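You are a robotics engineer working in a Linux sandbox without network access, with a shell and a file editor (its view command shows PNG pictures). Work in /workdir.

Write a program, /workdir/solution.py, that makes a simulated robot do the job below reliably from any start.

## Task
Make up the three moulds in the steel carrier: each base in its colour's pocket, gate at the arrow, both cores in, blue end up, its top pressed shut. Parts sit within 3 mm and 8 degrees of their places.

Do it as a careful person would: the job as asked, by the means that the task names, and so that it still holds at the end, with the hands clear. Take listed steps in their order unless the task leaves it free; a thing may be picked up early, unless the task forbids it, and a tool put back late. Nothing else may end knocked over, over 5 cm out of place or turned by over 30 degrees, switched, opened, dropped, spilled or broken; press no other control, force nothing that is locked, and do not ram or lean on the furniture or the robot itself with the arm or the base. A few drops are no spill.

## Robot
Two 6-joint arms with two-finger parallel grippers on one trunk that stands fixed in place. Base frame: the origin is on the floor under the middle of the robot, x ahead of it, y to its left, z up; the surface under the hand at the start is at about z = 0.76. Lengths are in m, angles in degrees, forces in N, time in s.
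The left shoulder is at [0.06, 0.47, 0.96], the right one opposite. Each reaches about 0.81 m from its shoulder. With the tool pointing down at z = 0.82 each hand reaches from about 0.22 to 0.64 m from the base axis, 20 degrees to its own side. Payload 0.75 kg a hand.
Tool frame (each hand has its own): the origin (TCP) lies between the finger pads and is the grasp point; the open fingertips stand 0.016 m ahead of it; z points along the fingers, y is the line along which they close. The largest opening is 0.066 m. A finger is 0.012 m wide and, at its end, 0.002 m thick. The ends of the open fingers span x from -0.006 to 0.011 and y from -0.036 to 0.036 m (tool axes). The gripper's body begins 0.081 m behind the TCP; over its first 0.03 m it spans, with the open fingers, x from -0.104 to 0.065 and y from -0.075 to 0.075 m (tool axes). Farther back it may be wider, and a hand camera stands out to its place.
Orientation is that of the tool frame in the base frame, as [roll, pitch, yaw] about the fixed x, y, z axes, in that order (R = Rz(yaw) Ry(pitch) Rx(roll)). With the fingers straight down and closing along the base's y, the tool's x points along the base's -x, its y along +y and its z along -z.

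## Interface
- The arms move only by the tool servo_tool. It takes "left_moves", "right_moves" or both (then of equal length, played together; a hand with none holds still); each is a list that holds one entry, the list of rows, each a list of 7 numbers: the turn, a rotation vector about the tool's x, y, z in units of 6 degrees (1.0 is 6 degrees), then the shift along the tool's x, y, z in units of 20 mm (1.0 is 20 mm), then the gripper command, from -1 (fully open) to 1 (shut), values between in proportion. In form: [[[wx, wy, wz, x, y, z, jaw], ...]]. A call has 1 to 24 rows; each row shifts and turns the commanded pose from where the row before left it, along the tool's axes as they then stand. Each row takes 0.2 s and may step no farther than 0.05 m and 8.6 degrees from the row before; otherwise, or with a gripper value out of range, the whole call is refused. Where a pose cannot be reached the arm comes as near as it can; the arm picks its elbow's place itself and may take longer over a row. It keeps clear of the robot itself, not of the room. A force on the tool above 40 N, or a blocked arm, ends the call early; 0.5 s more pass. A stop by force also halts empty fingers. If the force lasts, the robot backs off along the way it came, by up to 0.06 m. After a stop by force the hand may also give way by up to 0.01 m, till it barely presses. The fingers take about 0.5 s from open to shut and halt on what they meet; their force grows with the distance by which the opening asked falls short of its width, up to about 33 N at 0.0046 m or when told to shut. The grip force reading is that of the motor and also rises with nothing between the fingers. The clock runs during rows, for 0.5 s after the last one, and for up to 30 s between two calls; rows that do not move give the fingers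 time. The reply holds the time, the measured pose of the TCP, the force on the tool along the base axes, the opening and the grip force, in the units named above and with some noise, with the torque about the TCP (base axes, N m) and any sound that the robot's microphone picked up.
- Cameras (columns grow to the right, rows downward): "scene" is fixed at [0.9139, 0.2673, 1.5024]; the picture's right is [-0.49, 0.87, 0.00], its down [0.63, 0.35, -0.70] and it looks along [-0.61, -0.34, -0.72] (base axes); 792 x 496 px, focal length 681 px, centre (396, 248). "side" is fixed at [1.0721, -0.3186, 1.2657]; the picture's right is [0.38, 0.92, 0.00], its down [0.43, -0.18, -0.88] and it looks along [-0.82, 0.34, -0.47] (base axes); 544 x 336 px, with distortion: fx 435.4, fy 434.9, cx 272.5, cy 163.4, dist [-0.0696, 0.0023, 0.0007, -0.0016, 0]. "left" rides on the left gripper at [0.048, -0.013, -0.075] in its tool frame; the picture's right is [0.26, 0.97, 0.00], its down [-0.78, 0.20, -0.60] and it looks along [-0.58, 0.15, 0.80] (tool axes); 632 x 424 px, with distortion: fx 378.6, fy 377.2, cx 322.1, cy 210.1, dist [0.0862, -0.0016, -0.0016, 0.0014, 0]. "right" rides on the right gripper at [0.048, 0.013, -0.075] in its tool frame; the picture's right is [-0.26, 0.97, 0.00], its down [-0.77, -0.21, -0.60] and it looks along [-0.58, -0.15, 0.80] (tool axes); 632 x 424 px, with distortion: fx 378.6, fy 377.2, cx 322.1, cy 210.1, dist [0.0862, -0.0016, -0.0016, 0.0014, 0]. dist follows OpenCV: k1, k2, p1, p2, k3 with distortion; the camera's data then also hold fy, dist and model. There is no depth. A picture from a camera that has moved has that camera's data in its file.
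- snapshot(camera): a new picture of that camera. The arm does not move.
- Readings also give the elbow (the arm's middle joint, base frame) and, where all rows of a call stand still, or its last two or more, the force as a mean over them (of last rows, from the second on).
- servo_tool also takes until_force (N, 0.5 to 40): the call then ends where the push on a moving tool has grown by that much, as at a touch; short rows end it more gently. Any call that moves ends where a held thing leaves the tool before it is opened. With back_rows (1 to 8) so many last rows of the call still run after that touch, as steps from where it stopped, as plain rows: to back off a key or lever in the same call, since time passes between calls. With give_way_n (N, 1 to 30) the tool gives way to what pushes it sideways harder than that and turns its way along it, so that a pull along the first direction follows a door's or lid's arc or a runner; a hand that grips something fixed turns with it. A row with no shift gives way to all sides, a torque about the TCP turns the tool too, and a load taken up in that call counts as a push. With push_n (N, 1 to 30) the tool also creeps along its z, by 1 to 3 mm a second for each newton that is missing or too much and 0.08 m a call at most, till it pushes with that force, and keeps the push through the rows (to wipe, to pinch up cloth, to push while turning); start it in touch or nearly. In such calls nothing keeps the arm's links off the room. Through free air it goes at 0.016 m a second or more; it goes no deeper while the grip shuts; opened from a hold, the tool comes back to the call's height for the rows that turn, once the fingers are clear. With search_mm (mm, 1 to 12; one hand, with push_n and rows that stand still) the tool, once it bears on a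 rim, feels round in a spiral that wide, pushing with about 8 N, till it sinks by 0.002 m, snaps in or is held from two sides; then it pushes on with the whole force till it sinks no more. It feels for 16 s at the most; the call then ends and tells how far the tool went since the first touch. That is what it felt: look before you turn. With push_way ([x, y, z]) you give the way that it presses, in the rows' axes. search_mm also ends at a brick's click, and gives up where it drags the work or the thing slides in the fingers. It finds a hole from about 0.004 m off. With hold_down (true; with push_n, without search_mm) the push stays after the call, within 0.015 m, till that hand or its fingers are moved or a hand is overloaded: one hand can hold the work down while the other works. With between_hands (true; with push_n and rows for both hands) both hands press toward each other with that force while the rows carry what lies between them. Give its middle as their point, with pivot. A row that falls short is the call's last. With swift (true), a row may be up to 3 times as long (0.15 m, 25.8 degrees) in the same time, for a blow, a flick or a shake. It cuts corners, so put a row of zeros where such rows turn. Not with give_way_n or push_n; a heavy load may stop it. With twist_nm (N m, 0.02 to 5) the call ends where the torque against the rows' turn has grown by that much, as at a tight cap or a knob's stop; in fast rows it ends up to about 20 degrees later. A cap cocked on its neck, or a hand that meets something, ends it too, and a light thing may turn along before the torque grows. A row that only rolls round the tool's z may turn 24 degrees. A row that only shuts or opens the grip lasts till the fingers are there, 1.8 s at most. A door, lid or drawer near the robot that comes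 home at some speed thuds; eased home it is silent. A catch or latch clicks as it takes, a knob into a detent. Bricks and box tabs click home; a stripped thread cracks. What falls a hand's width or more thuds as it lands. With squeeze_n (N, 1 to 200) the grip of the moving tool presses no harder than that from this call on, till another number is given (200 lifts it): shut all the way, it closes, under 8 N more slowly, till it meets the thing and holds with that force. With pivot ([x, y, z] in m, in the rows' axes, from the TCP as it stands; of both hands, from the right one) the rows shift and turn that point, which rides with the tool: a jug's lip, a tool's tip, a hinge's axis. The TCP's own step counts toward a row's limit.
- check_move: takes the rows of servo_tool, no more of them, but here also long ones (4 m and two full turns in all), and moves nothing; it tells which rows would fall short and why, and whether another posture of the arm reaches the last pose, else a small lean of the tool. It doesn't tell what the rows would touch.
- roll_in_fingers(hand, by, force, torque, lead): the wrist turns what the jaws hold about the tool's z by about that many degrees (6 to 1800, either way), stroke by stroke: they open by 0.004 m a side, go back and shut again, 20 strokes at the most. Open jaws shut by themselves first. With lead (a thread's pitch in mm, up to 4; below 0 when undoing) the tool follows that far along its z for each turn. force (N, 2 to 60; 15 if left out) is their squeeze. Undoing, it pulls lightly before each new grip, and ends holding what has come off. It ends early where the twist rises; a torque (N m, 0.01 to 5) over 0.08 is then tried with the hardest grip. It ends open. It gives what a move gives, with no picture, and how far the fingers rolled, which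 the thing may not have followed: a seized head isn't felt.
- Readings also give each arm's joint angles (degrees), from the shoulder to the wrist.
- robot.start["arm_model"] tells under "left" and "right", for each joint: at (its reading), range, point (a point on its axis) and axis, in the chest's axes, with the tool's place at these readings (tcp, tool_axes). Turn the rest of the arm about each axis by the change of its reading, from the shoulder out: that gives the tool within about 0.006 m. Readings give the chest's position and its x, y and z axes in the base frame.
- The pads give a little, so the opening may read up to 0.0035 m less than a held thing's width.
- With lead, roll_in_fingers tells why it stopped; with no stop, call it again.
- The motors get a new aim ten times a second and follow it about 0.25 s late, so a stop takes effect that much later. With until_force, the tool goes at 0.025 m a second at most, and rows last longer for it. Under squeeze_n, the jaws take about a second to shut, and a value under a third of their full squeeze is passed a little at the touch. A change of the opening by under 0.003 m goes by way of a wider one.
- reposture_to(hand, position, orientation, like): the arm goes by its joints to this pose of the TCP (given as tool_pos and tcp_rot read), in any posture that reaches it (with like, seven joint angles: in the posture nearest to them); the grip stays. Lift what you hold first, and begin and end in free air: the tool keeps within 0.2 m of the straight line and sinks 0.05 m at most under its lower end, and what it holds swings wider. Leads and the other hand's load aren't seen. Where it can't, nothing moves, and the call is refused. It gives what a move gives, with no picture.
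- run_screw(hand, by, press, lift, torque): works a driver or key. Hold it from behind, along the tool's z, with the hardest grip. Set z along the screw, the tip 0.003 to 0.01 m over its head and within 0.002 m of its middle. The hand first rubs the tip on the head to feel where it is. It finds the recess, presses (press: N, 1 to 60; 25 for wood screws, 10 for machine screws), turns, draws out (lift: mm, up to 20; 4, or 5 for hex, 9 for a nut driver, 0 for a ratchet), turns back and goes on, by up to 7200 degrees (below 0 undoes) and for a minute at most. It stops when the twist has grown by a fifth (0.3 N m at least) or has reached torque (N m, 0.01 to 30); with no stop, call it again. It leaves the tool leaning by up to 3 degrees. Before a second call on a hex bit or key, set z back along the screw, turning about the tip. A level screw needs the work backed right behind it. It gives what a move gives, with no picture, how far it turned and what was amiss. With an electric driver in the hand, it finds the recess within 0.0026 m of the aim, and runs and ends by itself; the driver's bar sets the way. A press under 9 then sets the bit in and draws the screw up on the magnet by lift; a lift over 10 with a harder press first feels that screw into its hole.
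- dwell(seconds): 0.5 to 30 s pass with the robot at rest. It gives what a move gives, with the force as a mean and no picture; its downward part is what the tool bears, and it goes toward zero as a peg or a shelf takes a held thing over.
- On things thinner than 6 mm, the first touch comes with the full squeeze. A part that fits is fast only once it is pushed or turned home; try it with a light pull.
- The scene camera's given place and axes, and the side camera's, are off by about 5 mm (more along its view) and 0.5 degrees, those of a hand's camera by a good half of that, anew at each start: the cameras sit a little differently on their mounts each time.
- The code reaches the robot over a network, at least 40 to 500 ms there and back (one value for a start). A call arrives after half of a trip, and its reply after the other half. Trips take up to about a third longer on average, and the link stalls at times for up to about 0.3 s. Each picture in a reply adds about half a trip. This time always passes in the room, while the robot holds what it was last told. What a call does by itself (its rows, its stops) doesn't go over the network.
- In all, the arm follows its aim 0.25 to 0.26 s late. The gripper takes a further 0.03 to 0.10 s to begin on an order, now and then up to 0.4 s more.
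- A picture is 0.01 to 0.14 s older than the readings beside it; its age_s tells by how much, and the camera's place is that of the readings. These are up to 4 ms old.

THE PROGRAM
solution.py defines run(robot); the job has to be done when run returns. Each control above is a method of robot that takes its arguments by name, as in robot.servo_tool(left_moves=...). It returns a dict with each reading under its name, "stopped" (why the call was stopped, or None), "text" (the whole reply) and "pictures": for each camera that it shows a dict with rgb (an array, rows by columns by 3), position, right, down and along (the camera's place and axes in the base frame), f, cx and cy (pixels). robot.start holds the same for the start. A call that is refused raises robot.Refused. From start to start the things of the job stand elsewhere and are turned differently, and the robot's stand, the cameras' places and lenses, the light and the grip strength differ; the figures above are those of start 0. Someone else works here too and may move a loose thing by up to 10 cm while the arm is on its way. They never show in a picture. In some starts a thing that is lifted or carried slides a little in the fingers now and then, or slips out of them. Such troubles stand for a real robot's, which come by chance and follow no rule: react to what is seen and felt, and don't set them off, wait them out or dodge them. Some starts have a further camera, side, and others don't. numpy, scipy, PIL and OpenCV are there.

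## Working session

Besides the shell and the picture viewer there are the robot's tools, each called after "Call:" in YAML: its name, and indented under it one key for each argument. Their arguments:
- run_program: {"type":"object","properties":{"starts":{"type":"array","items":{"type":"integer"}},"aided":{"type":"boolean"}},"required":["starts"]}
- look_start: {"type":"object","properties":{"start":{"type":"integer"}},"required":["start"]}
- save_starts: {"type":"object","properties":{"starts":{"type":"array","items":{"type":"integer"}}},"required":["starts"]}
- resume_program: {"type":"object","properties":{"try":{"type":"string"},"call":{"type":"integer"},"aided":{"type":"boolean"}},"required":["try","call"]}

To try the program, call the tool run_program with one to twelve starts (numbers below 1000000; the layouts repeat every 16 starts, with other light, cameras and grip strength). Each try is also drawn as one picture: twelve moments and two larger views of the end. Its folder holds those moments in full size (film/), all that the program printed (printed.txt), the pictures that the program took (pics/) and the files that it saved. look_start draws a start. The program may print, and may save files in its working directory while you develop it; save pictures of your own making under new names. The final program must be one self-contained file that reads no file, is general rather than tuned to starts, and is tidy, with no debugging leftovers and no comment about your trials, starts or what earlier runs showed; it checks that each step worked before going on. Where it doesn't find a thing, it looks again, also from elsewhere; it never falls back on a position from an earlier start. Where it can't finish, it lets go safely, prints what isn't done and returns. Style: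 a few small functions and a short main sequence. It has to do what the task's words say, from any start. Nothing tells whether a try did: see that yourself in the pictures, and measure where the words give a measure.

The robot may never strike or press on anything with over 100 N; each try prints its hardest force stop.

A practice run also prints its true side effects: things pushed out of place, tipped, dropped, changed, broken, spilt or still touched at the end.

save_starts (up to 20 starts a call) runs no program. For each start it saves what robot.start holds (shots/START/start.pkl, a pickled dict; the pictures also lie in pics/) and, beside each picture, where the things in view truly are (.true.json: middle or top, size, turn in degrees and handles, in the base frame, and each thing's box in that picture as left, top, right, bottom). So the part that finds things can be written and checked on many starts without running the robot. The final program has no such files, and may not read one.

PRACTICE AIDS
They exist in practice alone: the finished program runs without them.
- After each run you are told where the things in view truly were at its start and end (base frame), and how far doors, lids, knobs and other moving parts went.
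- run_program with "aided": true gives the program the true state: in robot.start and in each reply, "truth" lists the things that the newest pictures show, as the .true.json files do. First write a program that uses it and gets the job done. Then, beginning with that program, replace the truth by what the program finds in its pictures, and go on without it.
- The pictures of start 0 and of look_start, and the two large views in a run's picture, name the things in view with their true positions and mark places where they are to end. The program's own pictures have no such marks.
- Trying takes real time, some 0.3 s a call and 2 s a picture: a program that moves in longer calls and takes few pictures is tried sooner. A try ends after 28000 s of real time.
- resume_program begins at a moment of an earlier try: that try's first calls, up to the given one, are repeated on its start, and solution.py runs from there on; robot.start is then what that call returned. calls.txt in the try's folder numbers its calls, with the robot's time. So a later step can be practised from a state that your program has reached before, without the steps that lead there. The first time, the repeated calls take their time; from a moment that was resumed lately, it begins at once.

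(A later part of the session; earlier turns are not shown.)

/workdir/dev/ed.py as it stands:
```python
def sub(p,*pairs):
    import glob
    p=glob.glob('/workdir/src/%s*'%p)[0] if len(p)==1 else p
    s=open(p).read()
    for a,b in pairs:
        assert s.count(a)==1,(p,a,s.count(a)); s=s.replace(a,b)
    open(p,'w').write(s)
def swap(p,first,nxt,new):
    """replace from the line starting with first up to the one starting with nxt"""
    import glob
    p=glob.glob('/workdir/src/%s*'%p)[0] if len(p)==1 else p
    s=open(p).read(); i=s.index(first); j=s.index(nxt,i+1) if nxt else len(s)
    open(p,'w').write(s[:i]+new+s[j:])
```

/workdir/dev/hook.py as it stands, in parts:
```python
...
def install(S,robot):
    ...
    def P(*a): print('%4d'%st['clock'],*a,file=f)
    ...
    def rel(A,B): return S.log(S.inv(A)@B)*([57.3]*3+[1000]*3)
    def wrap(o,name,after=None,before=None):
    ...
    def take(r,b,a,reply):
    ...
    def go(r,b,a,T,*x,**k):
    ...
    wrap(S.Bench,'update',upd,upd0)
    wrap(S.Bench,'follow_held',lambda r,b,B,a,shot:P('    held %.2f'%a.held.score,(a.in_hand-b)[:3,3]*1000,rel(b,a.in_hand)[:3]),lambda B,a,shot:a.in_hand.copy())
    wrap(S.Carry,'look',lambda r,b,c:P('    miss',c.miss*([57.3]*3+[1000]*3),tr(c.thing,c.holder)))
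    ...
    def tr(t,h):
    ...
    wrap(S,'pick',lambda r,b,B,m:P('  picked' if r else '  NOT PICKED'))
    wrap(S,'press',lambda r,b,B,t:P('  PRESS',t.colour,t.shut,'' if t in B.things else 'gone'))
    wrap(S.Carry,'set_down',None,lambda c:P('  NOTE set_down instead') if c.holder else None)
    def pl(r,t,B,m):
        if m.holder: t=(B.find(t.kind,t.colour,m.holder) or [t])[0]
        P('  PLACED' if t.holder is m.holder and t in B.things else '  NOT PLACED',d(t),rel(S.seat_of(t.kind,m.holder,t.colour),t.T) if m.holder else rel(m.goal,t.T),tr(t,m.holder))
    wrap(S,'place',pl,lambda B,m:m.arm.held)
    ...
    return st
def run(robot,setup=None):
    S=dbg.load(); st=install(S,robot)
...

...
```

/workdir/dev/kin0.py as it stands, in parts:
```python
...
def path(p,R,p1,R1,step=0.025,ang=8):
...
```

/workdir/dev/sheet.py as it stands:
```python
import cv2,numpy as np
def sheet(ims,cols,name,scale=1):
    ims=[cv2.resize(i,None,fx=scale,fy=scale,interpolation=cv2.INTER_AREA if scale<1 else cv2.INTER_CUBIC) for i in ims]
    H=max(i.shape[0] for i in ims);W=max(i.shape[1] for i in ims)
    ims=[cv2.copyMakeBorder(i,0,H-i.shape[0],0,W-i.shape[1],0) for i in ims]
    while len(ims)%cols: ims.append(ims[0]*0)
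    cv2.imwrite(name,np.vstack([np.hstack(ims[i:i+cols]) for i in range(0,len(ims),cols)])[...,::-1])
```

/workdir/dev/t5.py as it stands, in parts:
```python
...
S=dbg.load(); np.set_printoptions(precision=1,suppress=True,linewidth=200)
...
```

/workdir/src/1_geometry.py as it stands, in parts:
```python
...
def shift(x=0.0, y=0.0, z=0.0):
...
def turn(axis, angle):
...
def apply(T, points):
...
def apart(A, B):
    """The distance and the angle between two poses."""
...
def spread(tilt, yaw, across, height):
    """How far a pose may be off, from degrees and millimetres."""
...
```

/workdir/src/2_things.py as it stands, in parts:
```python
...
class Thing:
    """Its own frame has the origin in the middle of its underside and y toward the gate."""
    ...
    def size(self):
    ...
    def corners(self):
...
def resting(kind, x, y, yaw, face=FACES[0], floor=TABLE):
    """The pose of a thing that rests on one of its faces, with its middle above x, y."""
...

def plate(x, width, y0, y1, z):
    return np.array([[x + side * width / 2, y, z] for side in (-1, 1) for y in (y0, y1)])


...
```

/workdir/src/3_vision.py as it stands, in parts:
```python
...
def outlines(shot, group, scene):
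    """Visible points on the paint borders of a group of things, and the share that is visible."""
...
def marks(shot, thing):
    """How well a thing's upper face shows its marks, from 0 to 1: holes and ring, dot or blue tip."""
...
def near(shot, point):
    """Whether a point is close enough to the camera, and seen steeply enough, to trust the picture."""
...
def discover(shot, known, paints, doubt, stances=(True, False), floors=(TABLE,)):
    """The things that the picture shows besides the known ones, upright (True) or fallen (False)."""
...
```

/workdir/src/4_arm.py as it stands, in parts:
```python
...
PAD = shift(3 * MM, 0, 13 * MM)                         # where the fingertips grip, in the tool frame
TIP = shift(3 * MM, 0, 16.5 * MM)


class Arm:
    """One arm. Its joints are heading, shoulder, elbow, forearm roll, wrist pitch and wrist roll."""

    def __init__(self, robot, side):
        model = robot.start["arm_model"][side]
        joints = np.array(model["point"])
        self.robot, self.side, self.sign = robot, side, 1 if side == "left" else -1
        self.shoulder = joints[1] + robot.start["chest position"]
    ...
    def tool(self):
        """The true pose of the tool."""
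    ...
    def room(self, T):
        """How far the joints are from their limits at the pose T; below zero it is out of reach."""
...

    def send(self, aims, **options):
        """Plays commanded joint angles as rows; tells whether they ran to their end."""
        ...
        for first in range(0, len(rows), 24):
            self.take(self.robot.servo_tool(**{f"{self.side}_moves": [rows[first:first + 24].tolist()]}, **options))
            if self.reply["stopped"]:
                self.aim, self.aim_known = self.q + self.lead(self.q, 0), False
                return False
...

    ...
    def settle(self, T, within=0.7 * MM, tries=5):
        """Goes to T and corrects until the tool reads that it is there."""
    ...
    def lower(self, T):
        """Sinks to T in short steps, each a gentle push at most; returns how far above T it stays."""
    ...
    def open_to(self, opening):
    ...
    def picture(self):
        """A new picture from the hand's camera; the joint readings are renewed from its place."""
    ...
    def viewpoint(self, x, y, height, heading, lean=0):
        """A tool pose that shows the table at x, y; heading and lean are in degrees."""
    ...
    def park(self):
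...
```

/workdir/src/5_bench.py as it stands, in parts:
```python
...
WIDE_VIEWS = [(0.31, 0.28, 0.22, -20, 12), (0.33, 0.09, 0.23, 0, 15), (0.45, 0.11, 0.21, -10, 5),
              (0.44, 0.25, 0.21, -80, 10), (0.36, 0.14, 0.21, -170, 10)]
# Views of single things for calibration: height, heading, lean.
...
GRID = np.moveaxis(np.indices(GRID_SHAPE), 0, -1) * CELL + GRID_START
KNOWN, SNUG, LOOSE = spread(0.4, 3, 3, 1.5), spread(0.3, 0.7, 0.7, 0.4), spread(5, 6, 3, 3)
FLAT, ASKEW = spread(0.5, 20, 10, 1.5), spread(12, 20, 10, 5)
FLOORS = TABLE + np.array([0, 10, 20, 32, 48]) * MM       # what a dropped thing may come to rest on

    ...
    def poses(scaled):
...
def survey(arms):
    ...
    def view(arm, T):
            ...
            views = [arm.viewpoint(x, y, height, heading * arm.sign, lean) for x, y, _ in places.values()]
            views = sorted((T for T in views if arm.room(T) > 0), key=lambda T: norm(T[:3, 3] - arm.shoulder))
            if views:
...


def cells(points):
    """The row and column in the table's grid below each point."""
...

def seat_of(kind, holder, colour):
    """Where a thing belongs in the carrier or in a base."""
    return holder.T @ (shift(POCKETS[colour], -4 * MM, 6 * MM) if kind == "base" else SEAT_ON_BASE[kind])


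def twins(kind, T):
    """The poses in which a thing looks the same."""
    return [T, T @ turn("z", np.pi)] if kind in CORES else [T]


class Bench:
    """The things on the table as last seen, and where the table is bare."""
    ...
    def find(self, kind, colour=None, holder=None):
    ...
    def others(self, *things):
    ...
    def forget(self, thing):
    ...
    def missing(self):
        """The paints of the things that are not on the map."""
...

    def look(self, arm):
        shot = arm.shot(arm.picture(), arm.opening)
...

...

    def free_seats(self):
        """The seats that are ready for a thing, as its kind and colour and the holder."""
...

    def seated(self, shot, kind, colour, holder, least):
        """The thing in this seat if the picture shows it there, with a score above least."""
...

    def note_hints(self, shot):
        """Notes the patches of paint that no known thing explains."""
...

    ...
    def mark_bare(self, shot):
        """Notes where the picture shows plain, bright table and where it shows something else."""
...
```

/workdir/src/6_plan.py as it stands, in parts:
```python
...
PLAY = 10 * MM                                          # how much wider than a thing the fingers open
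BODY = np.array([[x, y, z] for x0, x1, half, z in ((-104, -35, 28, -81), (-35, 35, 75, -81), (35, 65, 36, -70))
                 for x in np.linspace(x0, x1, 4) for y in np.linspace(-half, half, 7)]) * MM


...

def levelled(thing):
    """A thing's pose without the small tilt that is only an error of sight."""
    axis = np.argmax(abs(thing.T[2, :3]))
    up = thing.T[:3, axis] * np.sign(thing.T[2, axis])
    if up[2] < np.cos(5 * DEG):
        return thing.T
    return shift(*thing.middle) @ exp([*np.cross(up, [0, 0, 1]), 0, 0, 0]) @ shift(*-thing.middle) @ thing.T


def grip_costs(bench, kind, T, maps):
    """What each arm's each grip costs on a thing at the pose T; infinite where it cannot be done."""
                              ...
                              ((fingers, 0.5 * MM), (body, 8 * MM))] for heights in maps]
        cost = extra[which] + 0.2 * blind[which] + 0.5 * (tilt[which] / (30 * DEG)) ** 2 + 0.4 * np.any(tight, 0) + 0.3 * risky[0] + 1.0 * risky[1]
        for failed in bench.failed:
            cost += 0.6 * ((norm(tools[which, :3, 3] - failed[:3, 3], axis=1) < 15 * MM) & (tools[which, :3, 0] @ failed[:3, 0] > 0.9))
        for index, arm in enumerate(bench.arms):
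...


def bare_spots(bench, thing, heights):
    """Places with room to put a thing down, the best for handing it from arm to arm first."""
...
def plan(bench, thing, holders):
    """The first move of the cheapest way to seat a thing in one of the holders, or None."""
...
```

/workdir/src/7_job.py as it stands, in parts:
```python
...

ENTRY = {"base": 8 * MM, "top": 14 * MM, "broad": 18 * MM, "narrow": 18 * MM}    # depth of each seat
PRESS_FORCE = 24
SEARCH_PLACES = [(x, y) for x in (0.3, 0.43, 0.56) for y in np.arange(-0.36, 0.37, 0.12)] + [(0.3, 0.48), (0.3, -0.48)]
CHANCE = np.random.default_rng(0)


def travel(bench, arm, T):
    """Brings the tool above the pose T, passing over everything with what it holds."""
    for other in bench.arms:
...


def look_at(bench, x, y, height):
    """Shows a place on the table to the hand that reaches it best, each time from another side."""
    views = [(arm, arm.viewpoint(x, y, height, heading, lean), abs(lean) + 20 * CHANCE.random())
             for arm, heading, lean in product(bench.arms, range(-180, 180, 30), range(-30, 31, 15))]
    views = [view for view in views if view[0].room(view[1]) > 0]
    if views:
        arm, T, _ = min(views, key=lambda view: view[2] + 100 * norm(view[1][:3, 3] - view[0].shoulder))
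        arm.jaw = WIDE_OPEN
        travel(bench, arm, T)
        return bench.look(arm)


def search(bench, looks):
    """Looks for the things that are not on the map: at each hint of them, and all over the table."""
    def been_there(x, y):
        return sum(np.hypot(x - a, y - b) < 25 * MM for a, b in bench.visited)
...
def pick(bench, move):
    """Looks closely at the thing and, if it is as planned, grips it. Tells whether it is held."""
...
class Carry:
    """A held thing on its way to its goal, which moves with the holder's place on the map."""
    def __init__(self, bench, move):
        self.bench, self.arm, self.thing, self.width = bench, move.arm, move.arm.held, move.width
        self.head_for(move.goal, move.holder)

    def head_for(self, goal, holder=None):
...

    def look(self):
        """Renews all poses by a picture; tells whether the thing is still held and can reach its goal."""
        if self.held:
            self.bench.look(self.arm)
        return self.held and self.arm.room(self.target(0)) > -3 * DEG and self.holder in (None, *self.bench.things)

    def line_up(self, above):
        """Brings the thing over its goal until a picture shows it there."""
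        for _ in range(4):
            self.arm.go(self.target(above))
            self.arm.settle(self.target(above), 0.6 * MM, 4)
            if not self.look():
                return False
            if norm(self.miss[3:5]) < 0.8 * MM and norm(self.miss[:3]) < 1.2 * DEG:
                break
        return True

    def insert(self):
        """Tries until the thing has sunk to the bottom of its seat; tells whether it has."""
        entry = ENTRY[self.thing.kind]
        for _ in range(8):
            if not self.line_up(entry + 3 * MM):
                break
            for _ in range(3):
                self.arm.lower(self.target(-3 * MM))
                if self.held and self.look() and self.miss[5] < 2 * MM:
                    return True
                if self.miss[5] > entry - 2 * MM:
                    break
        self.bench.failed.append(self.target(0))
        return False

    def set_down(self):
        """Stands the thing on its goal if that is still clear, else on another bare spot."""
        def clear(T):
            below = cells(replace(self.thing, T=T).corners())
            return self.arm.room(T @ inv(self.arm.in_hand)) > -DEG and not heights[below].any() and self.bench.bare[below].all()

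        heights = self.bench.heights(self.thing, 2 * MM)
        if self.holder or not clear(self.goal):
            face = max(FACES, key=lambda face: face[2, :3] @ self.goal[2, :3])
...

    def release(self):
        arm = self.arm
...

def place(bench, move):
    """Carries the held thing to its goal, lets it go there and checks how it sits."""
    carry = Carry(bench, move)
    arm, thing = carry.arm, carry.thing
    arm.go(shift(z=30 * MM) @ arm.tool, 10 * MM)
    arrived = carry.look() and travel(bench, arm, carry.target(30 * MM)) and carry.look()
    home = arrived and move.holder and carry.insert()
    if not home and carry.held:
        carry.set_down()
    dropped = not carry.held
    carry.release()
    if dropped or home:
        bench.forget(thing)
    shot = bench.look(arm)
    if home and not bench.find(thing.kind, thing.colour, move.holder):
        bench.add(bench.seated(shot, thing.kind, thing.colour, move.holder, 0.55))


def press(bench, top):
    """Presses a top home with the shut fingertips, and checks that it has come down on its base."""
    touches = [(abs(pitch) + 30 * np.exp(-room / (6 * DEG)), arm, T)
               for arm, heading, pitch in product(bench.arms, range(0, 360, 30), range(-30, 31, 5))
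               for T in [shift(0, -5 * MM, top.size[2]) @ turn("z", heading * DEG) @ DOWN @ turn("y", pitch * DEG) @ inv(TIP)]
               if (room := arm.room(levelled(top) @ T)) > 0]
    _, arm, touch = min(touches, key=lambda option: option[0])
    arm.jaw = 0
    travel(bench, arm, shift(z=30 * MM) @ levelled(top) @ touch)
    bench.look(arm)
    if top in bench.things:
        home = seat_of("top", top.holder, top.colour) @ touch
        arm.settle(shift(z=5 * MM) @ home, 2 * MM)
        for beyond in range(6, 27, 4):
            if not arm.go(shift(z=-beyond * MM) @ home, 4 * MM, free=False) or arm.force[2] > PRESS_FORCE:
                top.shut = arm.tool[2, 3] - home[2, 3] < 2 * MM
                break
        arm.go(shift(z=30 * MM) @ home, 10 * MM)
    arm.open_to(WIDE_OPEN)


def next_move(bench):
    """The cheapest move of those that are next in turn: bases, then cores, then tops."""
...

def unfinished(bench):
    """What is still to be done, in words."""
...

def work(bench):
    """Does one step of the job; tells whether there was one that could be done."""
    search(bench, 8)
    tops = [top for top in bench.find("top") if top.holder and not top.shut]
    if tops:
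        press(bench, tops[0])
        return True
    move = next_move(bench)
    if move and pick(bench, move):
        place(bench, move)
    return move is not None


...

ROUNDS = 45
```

```bash
cd /workdir; python3 - <<'E'
import sys;sys.path.insert(0,'dev')
from ed import *
# ---- things
lev='''def levelled(thing):
    """A thing's pose without the small tilt that is only an error of sight."""
    axis = np.argmax(abs(thing.T[2, :3]))
    up = thing.T[:3, axis] * np.sign(thing.T[2, axis])
    if up[2] < np.cos(5 * DEG):
        return thing.T
    return shift(*thing.middle) @ exp([*np.cross(up, [0, 0, 1]), 0, 0, 0]) @ shift(*-thing.middle) @ thing.T


'''
sub('6',(lev,''))
seat='''def seat_of(kind, holder, colour):
    """Where a thing belongs in the carrier or in a base."""
    return holder.T @ (shift(POCKETS[colour], -4 * MM, 6 * MM) if kind == "base" else SEAT_ON_BASE[kind])


def twins(kind, T):
    """The poses in which a thing looks the same."""
    return [T, T @ turn("z", np.pi)] if kind in CORES else [T]


'''
sub('5',(seat,''))
sub('2',('def plate(x, width',seat+lev+'''def settled(thing):
    """A thing's pose, levelled and drawn halfway to what it rests on, so that errors do not add up."""
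    T = levelled(thing)
    if thing.holder:
        floors = [seat_of(thing.kind, thing.holder, thing.colour)[2, 3]]
    else:
        floors = [TABLE, TABLE + STAND_FLOOR * (thing.kind in CORES)]
    lift = min(replace(thing, T=T).corners()[:, 2].min() - floors, key=abs)
    return shift(z=-lift / 2) @ T if abs(lift) < 5 * MM else T


def sits_in(thing, holder):
    """Whether a thing is in its seat in the holder."""
    seats = twins(thing.kind, seat_of(thing.kind, holder, thing.colour))
    return any(np.all(np.less(apart(thing.T, seat), (4 * MM, 5 * DEG))) for seat in seats)


def plate(x, width'''))
# ---- arm
sub('4',('''            self.take(self.robot.servo_tool(**{f"{self.side}_moves": [rows[first:first + 24].tolist()]}, **options))
            if self.reply["stopped"]:
''','''            try:
                self.take(self.robot.servo_tool(**{f"{self.side}_moves": [rows[first:first + 24].tolist()]}))
            except self.robot.Refused:
                self.aim = path[first]
                return False
            if self.reply["stopped"]:
'''),('def send(self, aims, **options):','def send(self, aims):'),
('''TIP = shift(3 * MM, 0, 16.5 * MM)
''','''TIP = shift(3 * MM, 0, 16.5 * MM)
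BODY = np.array([[x, y, z] for x0, x1, half, z in ((-104, -35, 28, -81), (-35, 35, 75, -81), (35, 65, 36, -70))
                 for x in np.linspace(x0, x1, 4) for y in np.linspace(-half, half, 7)]) * MM
OVERHANG = (0.45, 0.33)                                 # beyond this corner hangs the wax injector's control box


def intrusion(tools):
    """How far the gripper's body reaches in toward the control box at these tool poses."""
    return np.maximum((apply(tools, BODY)[..., :2] - OVERHANG).min(-1).max(-1), 0)
'''))
sub('6',('''BODY = np.array([[x, y, z] for x0, x1, half, z in ((-104, -35, 28, -81), (-35, 35, 75, -81), (35, 65, 36, -70))
                 for x in np.linspace(x0, x1, 4) for y in np.linspace(-half, half, 7)]) * MM
''',''),
('''        cost = extra[which] + 0.2 * blind[which] + 0.5 * (tilt[which] / (30 * DEG)) ** 2 + 0.4 * np.any(tight, 0) + 0.3 * risky[0] + 1.0 * risky[1]
''','''        cost = extra[which] + 0.2 * blind[which] + 0.5 * (tilt[which] / (30 * DEG)) ** 2
        cost += 0.4 * np.any(tight, 0) + 0.3 * risky[0] + 1.0 * risky[1] + 100 * intrusion(tools[which]) ** 2
'''))
# ---- bench
sub('5',('(0.44, 0.25, 0.21, -80, 10)','(0.42, 0.23, 0.21, -80, 10)'),
('if arm.room(T) > 0), key','if arm.room(T) > 0 and not intrusion(T)),\n                           key'),
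('''KNOWN, SNUG, LOOSE = spread(0.4, 3, 3, 1.5), spread(0.3, 0.7, 0.7, 0.4), spread(5, 6, 3, 3)
FLAT, ASKEW = spread(0.5, 20, 10, 1.5), spread(12, 20, 10, 5)
''','''# How far a thing may be from where it is expected: a known one, a seated one, a new one, a dropped one.
KNOWN = spread(0.4, 3, 3, 1.5)
SNUG = dict.fromkeys(SIZE, spread(0.3, 0.7, 0.7, 0.4)) | {"top": spread(0.7, 1, 0.7, 1.5)}
FLAT, ASKEW = spread(0.5, 20, 10, 1.5), spread(12, 20, 10, 5)
'''))
swap('5','    def look(self, arm):','    def free_seats','''    def look(self, arm, in_seat=False):
        shot = arm.shot(arm.picture(), arm.opening)
        if arm.held:
            self.follow_held(arm, shot, in_seat)
        self.update(shot, arm.held)
        return shot

    def follow_held(self, arm, shot, in_seat):
        """Measures how the held thing sits in the fingers. In its seat too little of it shows to tell much."""
        thing, pads, scene = arm.held, shot.tool @ PAD, self.others(arm.held)
        thing.T = shot.tool @ arm.in_hand
        doubt = np.array([DEG] * 3 + [MM] * 3) * (0.3 if in_seat else 1.5)
        seen = fit(shot, [thing], scene, doubt, pads, (12, 6, 3, 3))
        if seen.score < 0.7 and not in_seat:
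            doubt = np.array([2 * DEG, 8 * DEG, 2 * DEG, 4 * MM, 1.5 * MM, 4 * MM])
            slides = [shift(z=-drop * MM) @ pads @ turn("y", pitch * DEG) @ inv(pads)
                      for pitch, drop in product((-15, 0, 15), (0, 5, 10))]
            slid = [fit(shot, [replace(thing, T=slide @ thing.T)], scene, doubt, pads, (24, 12, 6, 3, 3)) for slide in slides]
            least = 0.6 * outlines(shot, [thing], scene)[3]
            slid = [option for option in slid if option.score > seen.score + 0.15 and outlines(shot, [option], scene)[3] > least]
            seen = max(slid, key=lambda option: option.score, default=seen)
        thing.T, thing.score, arm.in_hand = seen.T, seen.score, inv(shot.tool) @ seen.T

    def update(self, shot, held=None):
        """Corrects the map by a picture: follows the known things, drops those gone, adds new ones."""
        seen = [None]
        for thing in [thing for kind in SIZE for thing in self.find(kind) if thing is not held]:
            if self.follow(shot, thing, may_be_gone=thing.holder in seen):
                seen.append(thing)
        for kind, colour, holder in self.free_seats():
            if len(self.find(kind, colour)) < (3 if kind in CORES else 1):
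                self.add(self.seated(shot, kind, colour, holder))
        for new in discover(shot, self.things, self.missing(), FLAT):
            self.add(new)
        self.note_hints(shot)
        self.mark_bare(shot)

    def add(self, new):
        """Puts a thing on the map. If there is only one like it, it has left its old place."""
        same = self.find(new.kind, new.colour) if new and new.kind not in CORES else []
        if new and not any(old.holder or len(self.group(old)) > 1 or old is arm.held for old in same for arm in self.arms):
            new.holder = next((holder for holder in self.holders_for(new) if sits_in(new, holder)), None)
            self.things = self.others(*same) + [new]

    def follow(self, shot, thing, may_be_gone):
        """Moves a thing to where the picture shows it, or forgets it if it is plainly gone; tells if it shows."""
        move, single = settled(thing) @ inv(thing.T), len(self.group(thing)) == 1
        group, scene = [replace(part, T=move @ part.T) for part in self.group(thing)], self.others(*self.group(thing))
        points, _, _, visible = outlines(shot, group, scene)
        if len(points) < 25 or not near(shot, points.mean(0)) or (visible < 0.3 and single and thing.kind != "carrier"):
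            return False
        if thing.holder:
            seen = fit(shot, group, scene, SNUG[thing.kind], reaches=(6, 3))
        else:
            seen = fit(shot, group, scene, KNOWN)
        thing.score = seen.score
        if seen.score > 0.55:
            self.put(thing, seen.T)
        elif single and may_be_gone and seen.score < 0.3 and visible > (0.4 if thing.holder or thing.kind == "carrier" else 0.6):
            self.forget(thing)
        return seen.score > 0.55

''')
swap('5','    def seated(self','    def note_hints','''    def holders_for(self, thing):
        return [holder for kind, colour, holder in self.free_seats() if (kind, colour) == (thing.kind, thing.colour)]

    def seated(self, shot, kind, colour, holder):
        """The thing in this seat, if the picture shows it there."""
        thing = Thing(kind, colour, seat_of(kind, holder, colour))
        seen = fit(shot, [thing], self.things, SNUG[kind], reaches=(5, 3, 3))
        shown = outlines(shot, [seen], self.things)[3] > 0.3 and near(shot, seen.middle) and marks(shot, seen) > 0.3
        return seen if shown and seen.score > 0.7 and sits_in(seen, holder) else None

''')
# ---- job
swap('7','ENTRY = {','def travel','''ENTRY = {"base": 8 * MM, "top": 14 * MM, "broad": 18 * MM, "narrow": 18 * MM}    # depth of each seat
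PRESS_FORCE = 27
ROUNDS = 50                                             # steps of work at the most; the job takes about 20
SEARCH_PLACES = [*product((0.3, 0.42, 0.54), np.arange(-0.36, 0.37, 0.12)), (0.32, 0.46), (0.32, -0.46)]
CHANCE = np.random.default_rng(0)


''')
swap('7','def look_at','def search','''def look_at(bench, x, y, height):
    """Shows a place on the table to the hand that reaches it best, each time from another side."""
    views = [(abs(lean) + 20 * CHANCE.random() + 100 * norm(T[:3, 3] - arm.shoulder), arm, T)
             for arm, heading, lean in product(bench.arms, range(-180, 180, 30), range(-30, 31, 15))
             if arm.room(T := arm.viewpoint(x, y, height, heading, lean)) > 0 and not intrusion(T)]
    if views:
        _, arm, T = min(views, key=lambda view: view[0])
        arm.jaw = WIDE_OPEN
        if apart(arm.tool, T)[0] > 0.15:
            arm.park()
        travel(bench, arm, T)
        return bench.look(arm)


''')
swap('7','    def look(self):','    def release','''    def look(self):
        """Renews all poses by a picture; tells whether the thing is still held and can reach its goal."""
        if self.held:
            self.bench.look(self.arm)
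        return (self.held and self.thing.score > 0.4 and self.holder in (None, *self.bench.things)
                and self.arm.room(self.target(0)) > -3 * DEG)

    def line_up(self, above, aside):
        """Brings the thing over its goal, and that much aside, until a picture shows it there."""
        for _ in range(4):
            self.arm.go(shift(*aside) @ self.target(above))
            self.arm.settle(shift(*aside) @ self.target(above), 0.6 * MM, 4)
            if not self.look():
                return False
            if norm(self.miss[3:5] - aside) < 0.8 * MM and norm(self.miss[:3]) < 1.2 * DEG:
                break
        return True

    def insert(self):
        """Tries, at points on a small spiral, until the thing has sunk into its seat; tells whether it has."""
        entry = ENTRY[self.thing.kind]
        for attempt in range(10):
            aside = 0.5 * MM * np.sqrt(attempt) * np.array([np.cos(2.4 * attempt), np.sin(2.4 * attempt)])
            if not self.line_up(entry + 3 * MM, aside):
                break
            for _ in range(3):
                self.arm.lower(shift(*aside) @ self.target(-3 * MM))
                self.bench.look(self.arm, in_seat=True)
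                if not self.held or not 2 * MM < self.miss[5] < entry - 2 * MM:
                    break
                aside = np.zeros(2)
            if self.held and self.miss[5] < 0.42 * entry:
                return True
        self.bench.failed.append(self.target(0))
        return False

    def set_down(self):
        """Stands the thing on its goal if that is still clear, else on another bare spot."""
        def clear(T):
            below = cells(replace(self.thing, T=T).corners())
            return self.arm.room(T @ inv(self.arm.in_hand)) > -DEG and not heights[below].any() and self.bench.bare[below].all()

        for _ in range(3):
            heights = self.bench.heights(self.thing, 2 * MM)
            if not self.held or (not self.holder and clear(self.goal)):
                break
            face = max(FACES, key=lambda face: face[2, :3] @ self.goal[2, :3])
            spots = (resting(self.thing.kind, x, y, yaw * DEG, face) for (x, y, _), yaw
                     in product(bare_spots(self.bench, self.thing, heights), range(0, 360, 30)))
            self.head_for(next(filter(clear, spots), self.origin))
            travel(self.bench, self.arm, self.target(30 * MM))
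            self.look()
        if self.held:
            self.arm.go(self.target(15 * MM))
            self.look()
            self.arm.go(self.target(5 * MM))
            self.arm.lower(self.target(-3 * MM))

''')
sub('7',('''        self.head_for(move.goal, move.holder)
''','''        self.origin = levelled(self.thing)
        self.head_for(move.goal, move.holder)
'''))
swap('7','def place(','def unfinished','''def place(bench, move):
    """Carries the held thing to its goal, lets it go there and checks how it sits."""
    carry = Carry(bench, move)
    arm, thing = carry.arm, carry.thing
    arm.go(shift(z=30 * MM) @ arm.tool, 10 * MM)
    if carry.look():
        travel(bench, arm, carry.target(30 * MM))
    if carry.look() and move.holder and carry.insert():
        thing.holder = move.holder
    else:
        carry.set_down()
    dropped = not carry.held
    carry.release()
    thing.score = 0.0
    if not dropped:
        bench.look(arm)
    if thing.score < 0.55 or (thing.holder and not sits_in(thing, thing.holder)):
        bench.forget(thing)


def press(bench, top):
    """Presses a top home with the shut fingertips; tells whether it has come down on its base."""
    touches = [(abs(pitch) + 30 * np.exp(-room / (6 * DEG)) + 500 * intrusion(top.T @ T), arm, T)
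               for arm, heading, pitch in product(bench.arms, range(0, 360, 30), range(-30, 31, 5))
               for T in [shift(0, -3 * MM, top.size[2]) @ turn("z", heading * DEG) @ DOWN @ turn("y", pitch * DEG) @ inv(TIP)]
               if (room := arm.room(levelled(top) @ T)) > 0]
    if not touches:
        return False
    _, arm, touch = min(touches, key=lambda option: option[0])
    arm.jaw = WIDE_OPEN
    travel(bench, arm, shift(z=40 * MM) @ levelled(top) @ touch)
    bench.look(arm)
    if top in bench.things and top.score > 0.55:
        home = seat_of("top", top.holder, top.colour) @ touch
        arm.open_to(0)
        arm.settle(shift(z=6 * MM) @ home, 2 * MM)
        for beyond in range(6, 31, 4):
            if not arm.go(shift(z=-beyond * MM) @ home, 4 * MM, free=False) or arm.force[2] > PRESS_FORCE:
                top.shut = arm.tool[2, 3] - home[2, 3] < MM
                break
        arm.go(shift(z=40 * MM) @ home, 10 * MM)
        arm.open_to(WIDE_OPEN)
        bench.look(arm)
    top.shut &= top.score > 0.55 and sits_in(top, top.holder)
    return top.shut


def next_move(bench):
    """The cheapest move of those next in turn: bases, cores, tops. A thing that lies on others goes first."""
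    for kinds in ["base"], CORES, ["top"]:
        moves = [plan(bench, thing, bench.holders_for(thing)) for thing in bench.things
                 if thing.kind in kinds and not thing.holder and bench.holders_for(thing)]
        if any(moves):
            return min(filter(None, moves), key=lambda move: move.cost - 10 * bench.heights(move.thing, 0)[cells(move.thing.middle)] * 100)


''')
swap('7','def work(','def run(','''def work(bench):
    """Does one step of the job; tells whether there was one that could be done."""
    search(bench, 8)
    move = next_move(bench)
    if move is None:
        return any([press(bench, top) for top in bench.find("top") if top.holder and not top.shut])
    if pick(bench, move):
        place(bench, move)
    return True


''')
sub('7',('''

ROUNDS = 45
''',''),('move.cost - 10 * bench.heights(move.thing, 0)[cells(move.thing.middle)] * 100)','(not bench.heights(move.thing, 0)[cells(move.thing.middle)], move.cost))'))
sub('dev/hook.py',("lambda r,b,B,a,shot:P('    held %.2f'%a.held.score,(a.in_hand-b)[:3,3]*1000,rel(b,a.in_hand)[:3]),lambda B,a,shot:a.in_hand.copy())",
"lambda r,b,B,a,shot,i:(P('    held %.2f'%a.held.score,(a.in_hand-b)[:3,3]*1000,rel(b,a.in_hand)[:3])),lambda B,a,shot,i:a.in_hand.copy())\n    wrap(S.Carry,'__init__',lambda r,b,c,*a:st.update(carry=c))\n    wrap(S.Bench,'look',lambda r,b,B,a,in_seat=False:P('    miss',st['carry'].miss*([57.3]*3+[1000]*3),tr(st['carry'].thing,st['carry'].holder)) if in_seat else None)"),
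("""P('  PRESS',t.colour,t.shut,'' if t in B.things else 'gone'))""","""P('  PRESS',t.colour,t.shut,'' if t in B.things else 'gone','%.2f'%t.score,rel(S.seat_of('top',t.holder,t.colour),t.T),tr(t,t.holder)))"""),
("""        if m.holder: t=(B.find(t.kind,t.colour,m.holder) or [t])[0]\n""",""))
E
tail -30 src/7_job.py; python3 dev/t5.py 'runs/011_start2[12]*' 2>&1 | tail -30
```

```text
        left += [f"{colour} base not in its pocket"] * (base is None)
        left += [f"no {kind} core in the {colour} base" for kind in CORES if not (base and bench.find(kind, holder=base))]
        left += [f"{colour} top not pressed shut"] * (not any(top.shut for top in bench.find("top", colour)))
    return left


def work(bench):
    """Does one step of the job; tells whether there was one that could be done."""
    search(bench, 8)
    move = next_move(bench)
    if move is None:
        return any([press(bench, top) for top in bench.find("top") if top.holder and not top.shut])
    if pick(bench, move):
        place(bench, move)
    return True


def run(robot):
    arms = [Arm(robot, "left"), Arm(robot, "right")]
    bench = Bench(arms)
    for arm, picture in survey(arms):
        bench.update(arm.shot(picture, WIDE_OPEN))
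    idle = 0
    for _ in range(ROUNDS):
        idle = 0 if work(bench) else idle + 1
        if idle > 3 or not unfinished(bench):
            break
    for arm in arms:
        arm.park()
    print("Not done: " + "; ".join(unfinished(bench)) if unfinished(bench) else "All three moulds are made up.")
5 39 13 [] cpu 5.0 plan 0.2 ('base', 'left', np.float64(1.78))
6 36 13 [] cpu 7.3 plan 0.1 ('base', 'left', np.float64(1.76))
```

```bash
cd /workdir; python3 - <<'E'
import sys;sys.path.insert(0,'dev')
from ed import *
swap('7','    def set_down','def press','''    def set_down(self):
        """Stands the thing on its goal if that is a clear spot, else on another one or back where it was."""
        def clear(T):
            below = cells(replace(self.thing, T=T).corners())
            return self.arm.room(T @ inv(self.arm.in_hand)) > -DEG and not heights[below].any() and self.bench.bare[below].all()

        for attempt in range(3):
            heights = self.bench.heights(self.thing, 2 * MM)
            if not self.held or (attempt and clear(self.goal)):
                break
            if self.holder or not clear(self.goal):
                face = max(FACES, key=lambda face: face[2, :3] @ self.goal[2, :3])
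                spots = (resting(self.thing.kind, x, y, yaw * DEG, face) for (x, y, _), yaw
                         in product(bare_spots(self.bench, self.thing, heights), range(0, 360, 30)))
                self.head_for(next(filter(clear, spots), self.origin))
            self.arrive()
        if self.held:
            self.arm.go(self.target(10 * MM))
            self.look()
            self.arm.lower(self.target(-3 * MM))

    def release(self):
        """Opens the fingers and backs off to where the camera shows the thing."""
        arm = self.arm
        self.thing.T = self.goal if self.thing.holder else arm.tool @ arm.in_hand
        arm.held = None
        arm.open_to(self.width + PLAY)
        arm.go(shift(z=30 * MM) @ arm.tool, 10 * MM)
        arm.jaw = WIDE_OPEN
        arm.go(shift(z=15 * MM) @ arm.tool @ shift(self.thing.size[1] / 2))


def place(bench, move):
    """Carries the held thing to its goal, lets it go there and checks how it sits."""
    carry = Carry(bench, move)
    arm, thing = carry.arm, carry.thing
    arm.go(shift(z=30 * MM) @ arm.tool, 10 * MM)
    if carry.look() and move.holder and carry.arrive() and carry.insert():
        thing.holder = move.holder
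    else:
        carry.set_down()
    dropped = not carry.held
    carry.release()
    thing.score = 0.0
    if not dropped:
        bench.look(arm)
    if thing.score < 0.55 or (thing.holder and not sits_in(thing, thing.holder)):
        bench.forget(thing)


''')
sub('7',('''    def line_up(self''','''    def arrive(self):
        travel(self.bench, self.arm, self.target(30 * MM))
        return self.look()

    def line_up(self'''))
E
cat solution.py
```

```text
import sys;sys.path.insert(0,'/workdir/dev')
import hook
def run(robot): hook.run(robot)
```

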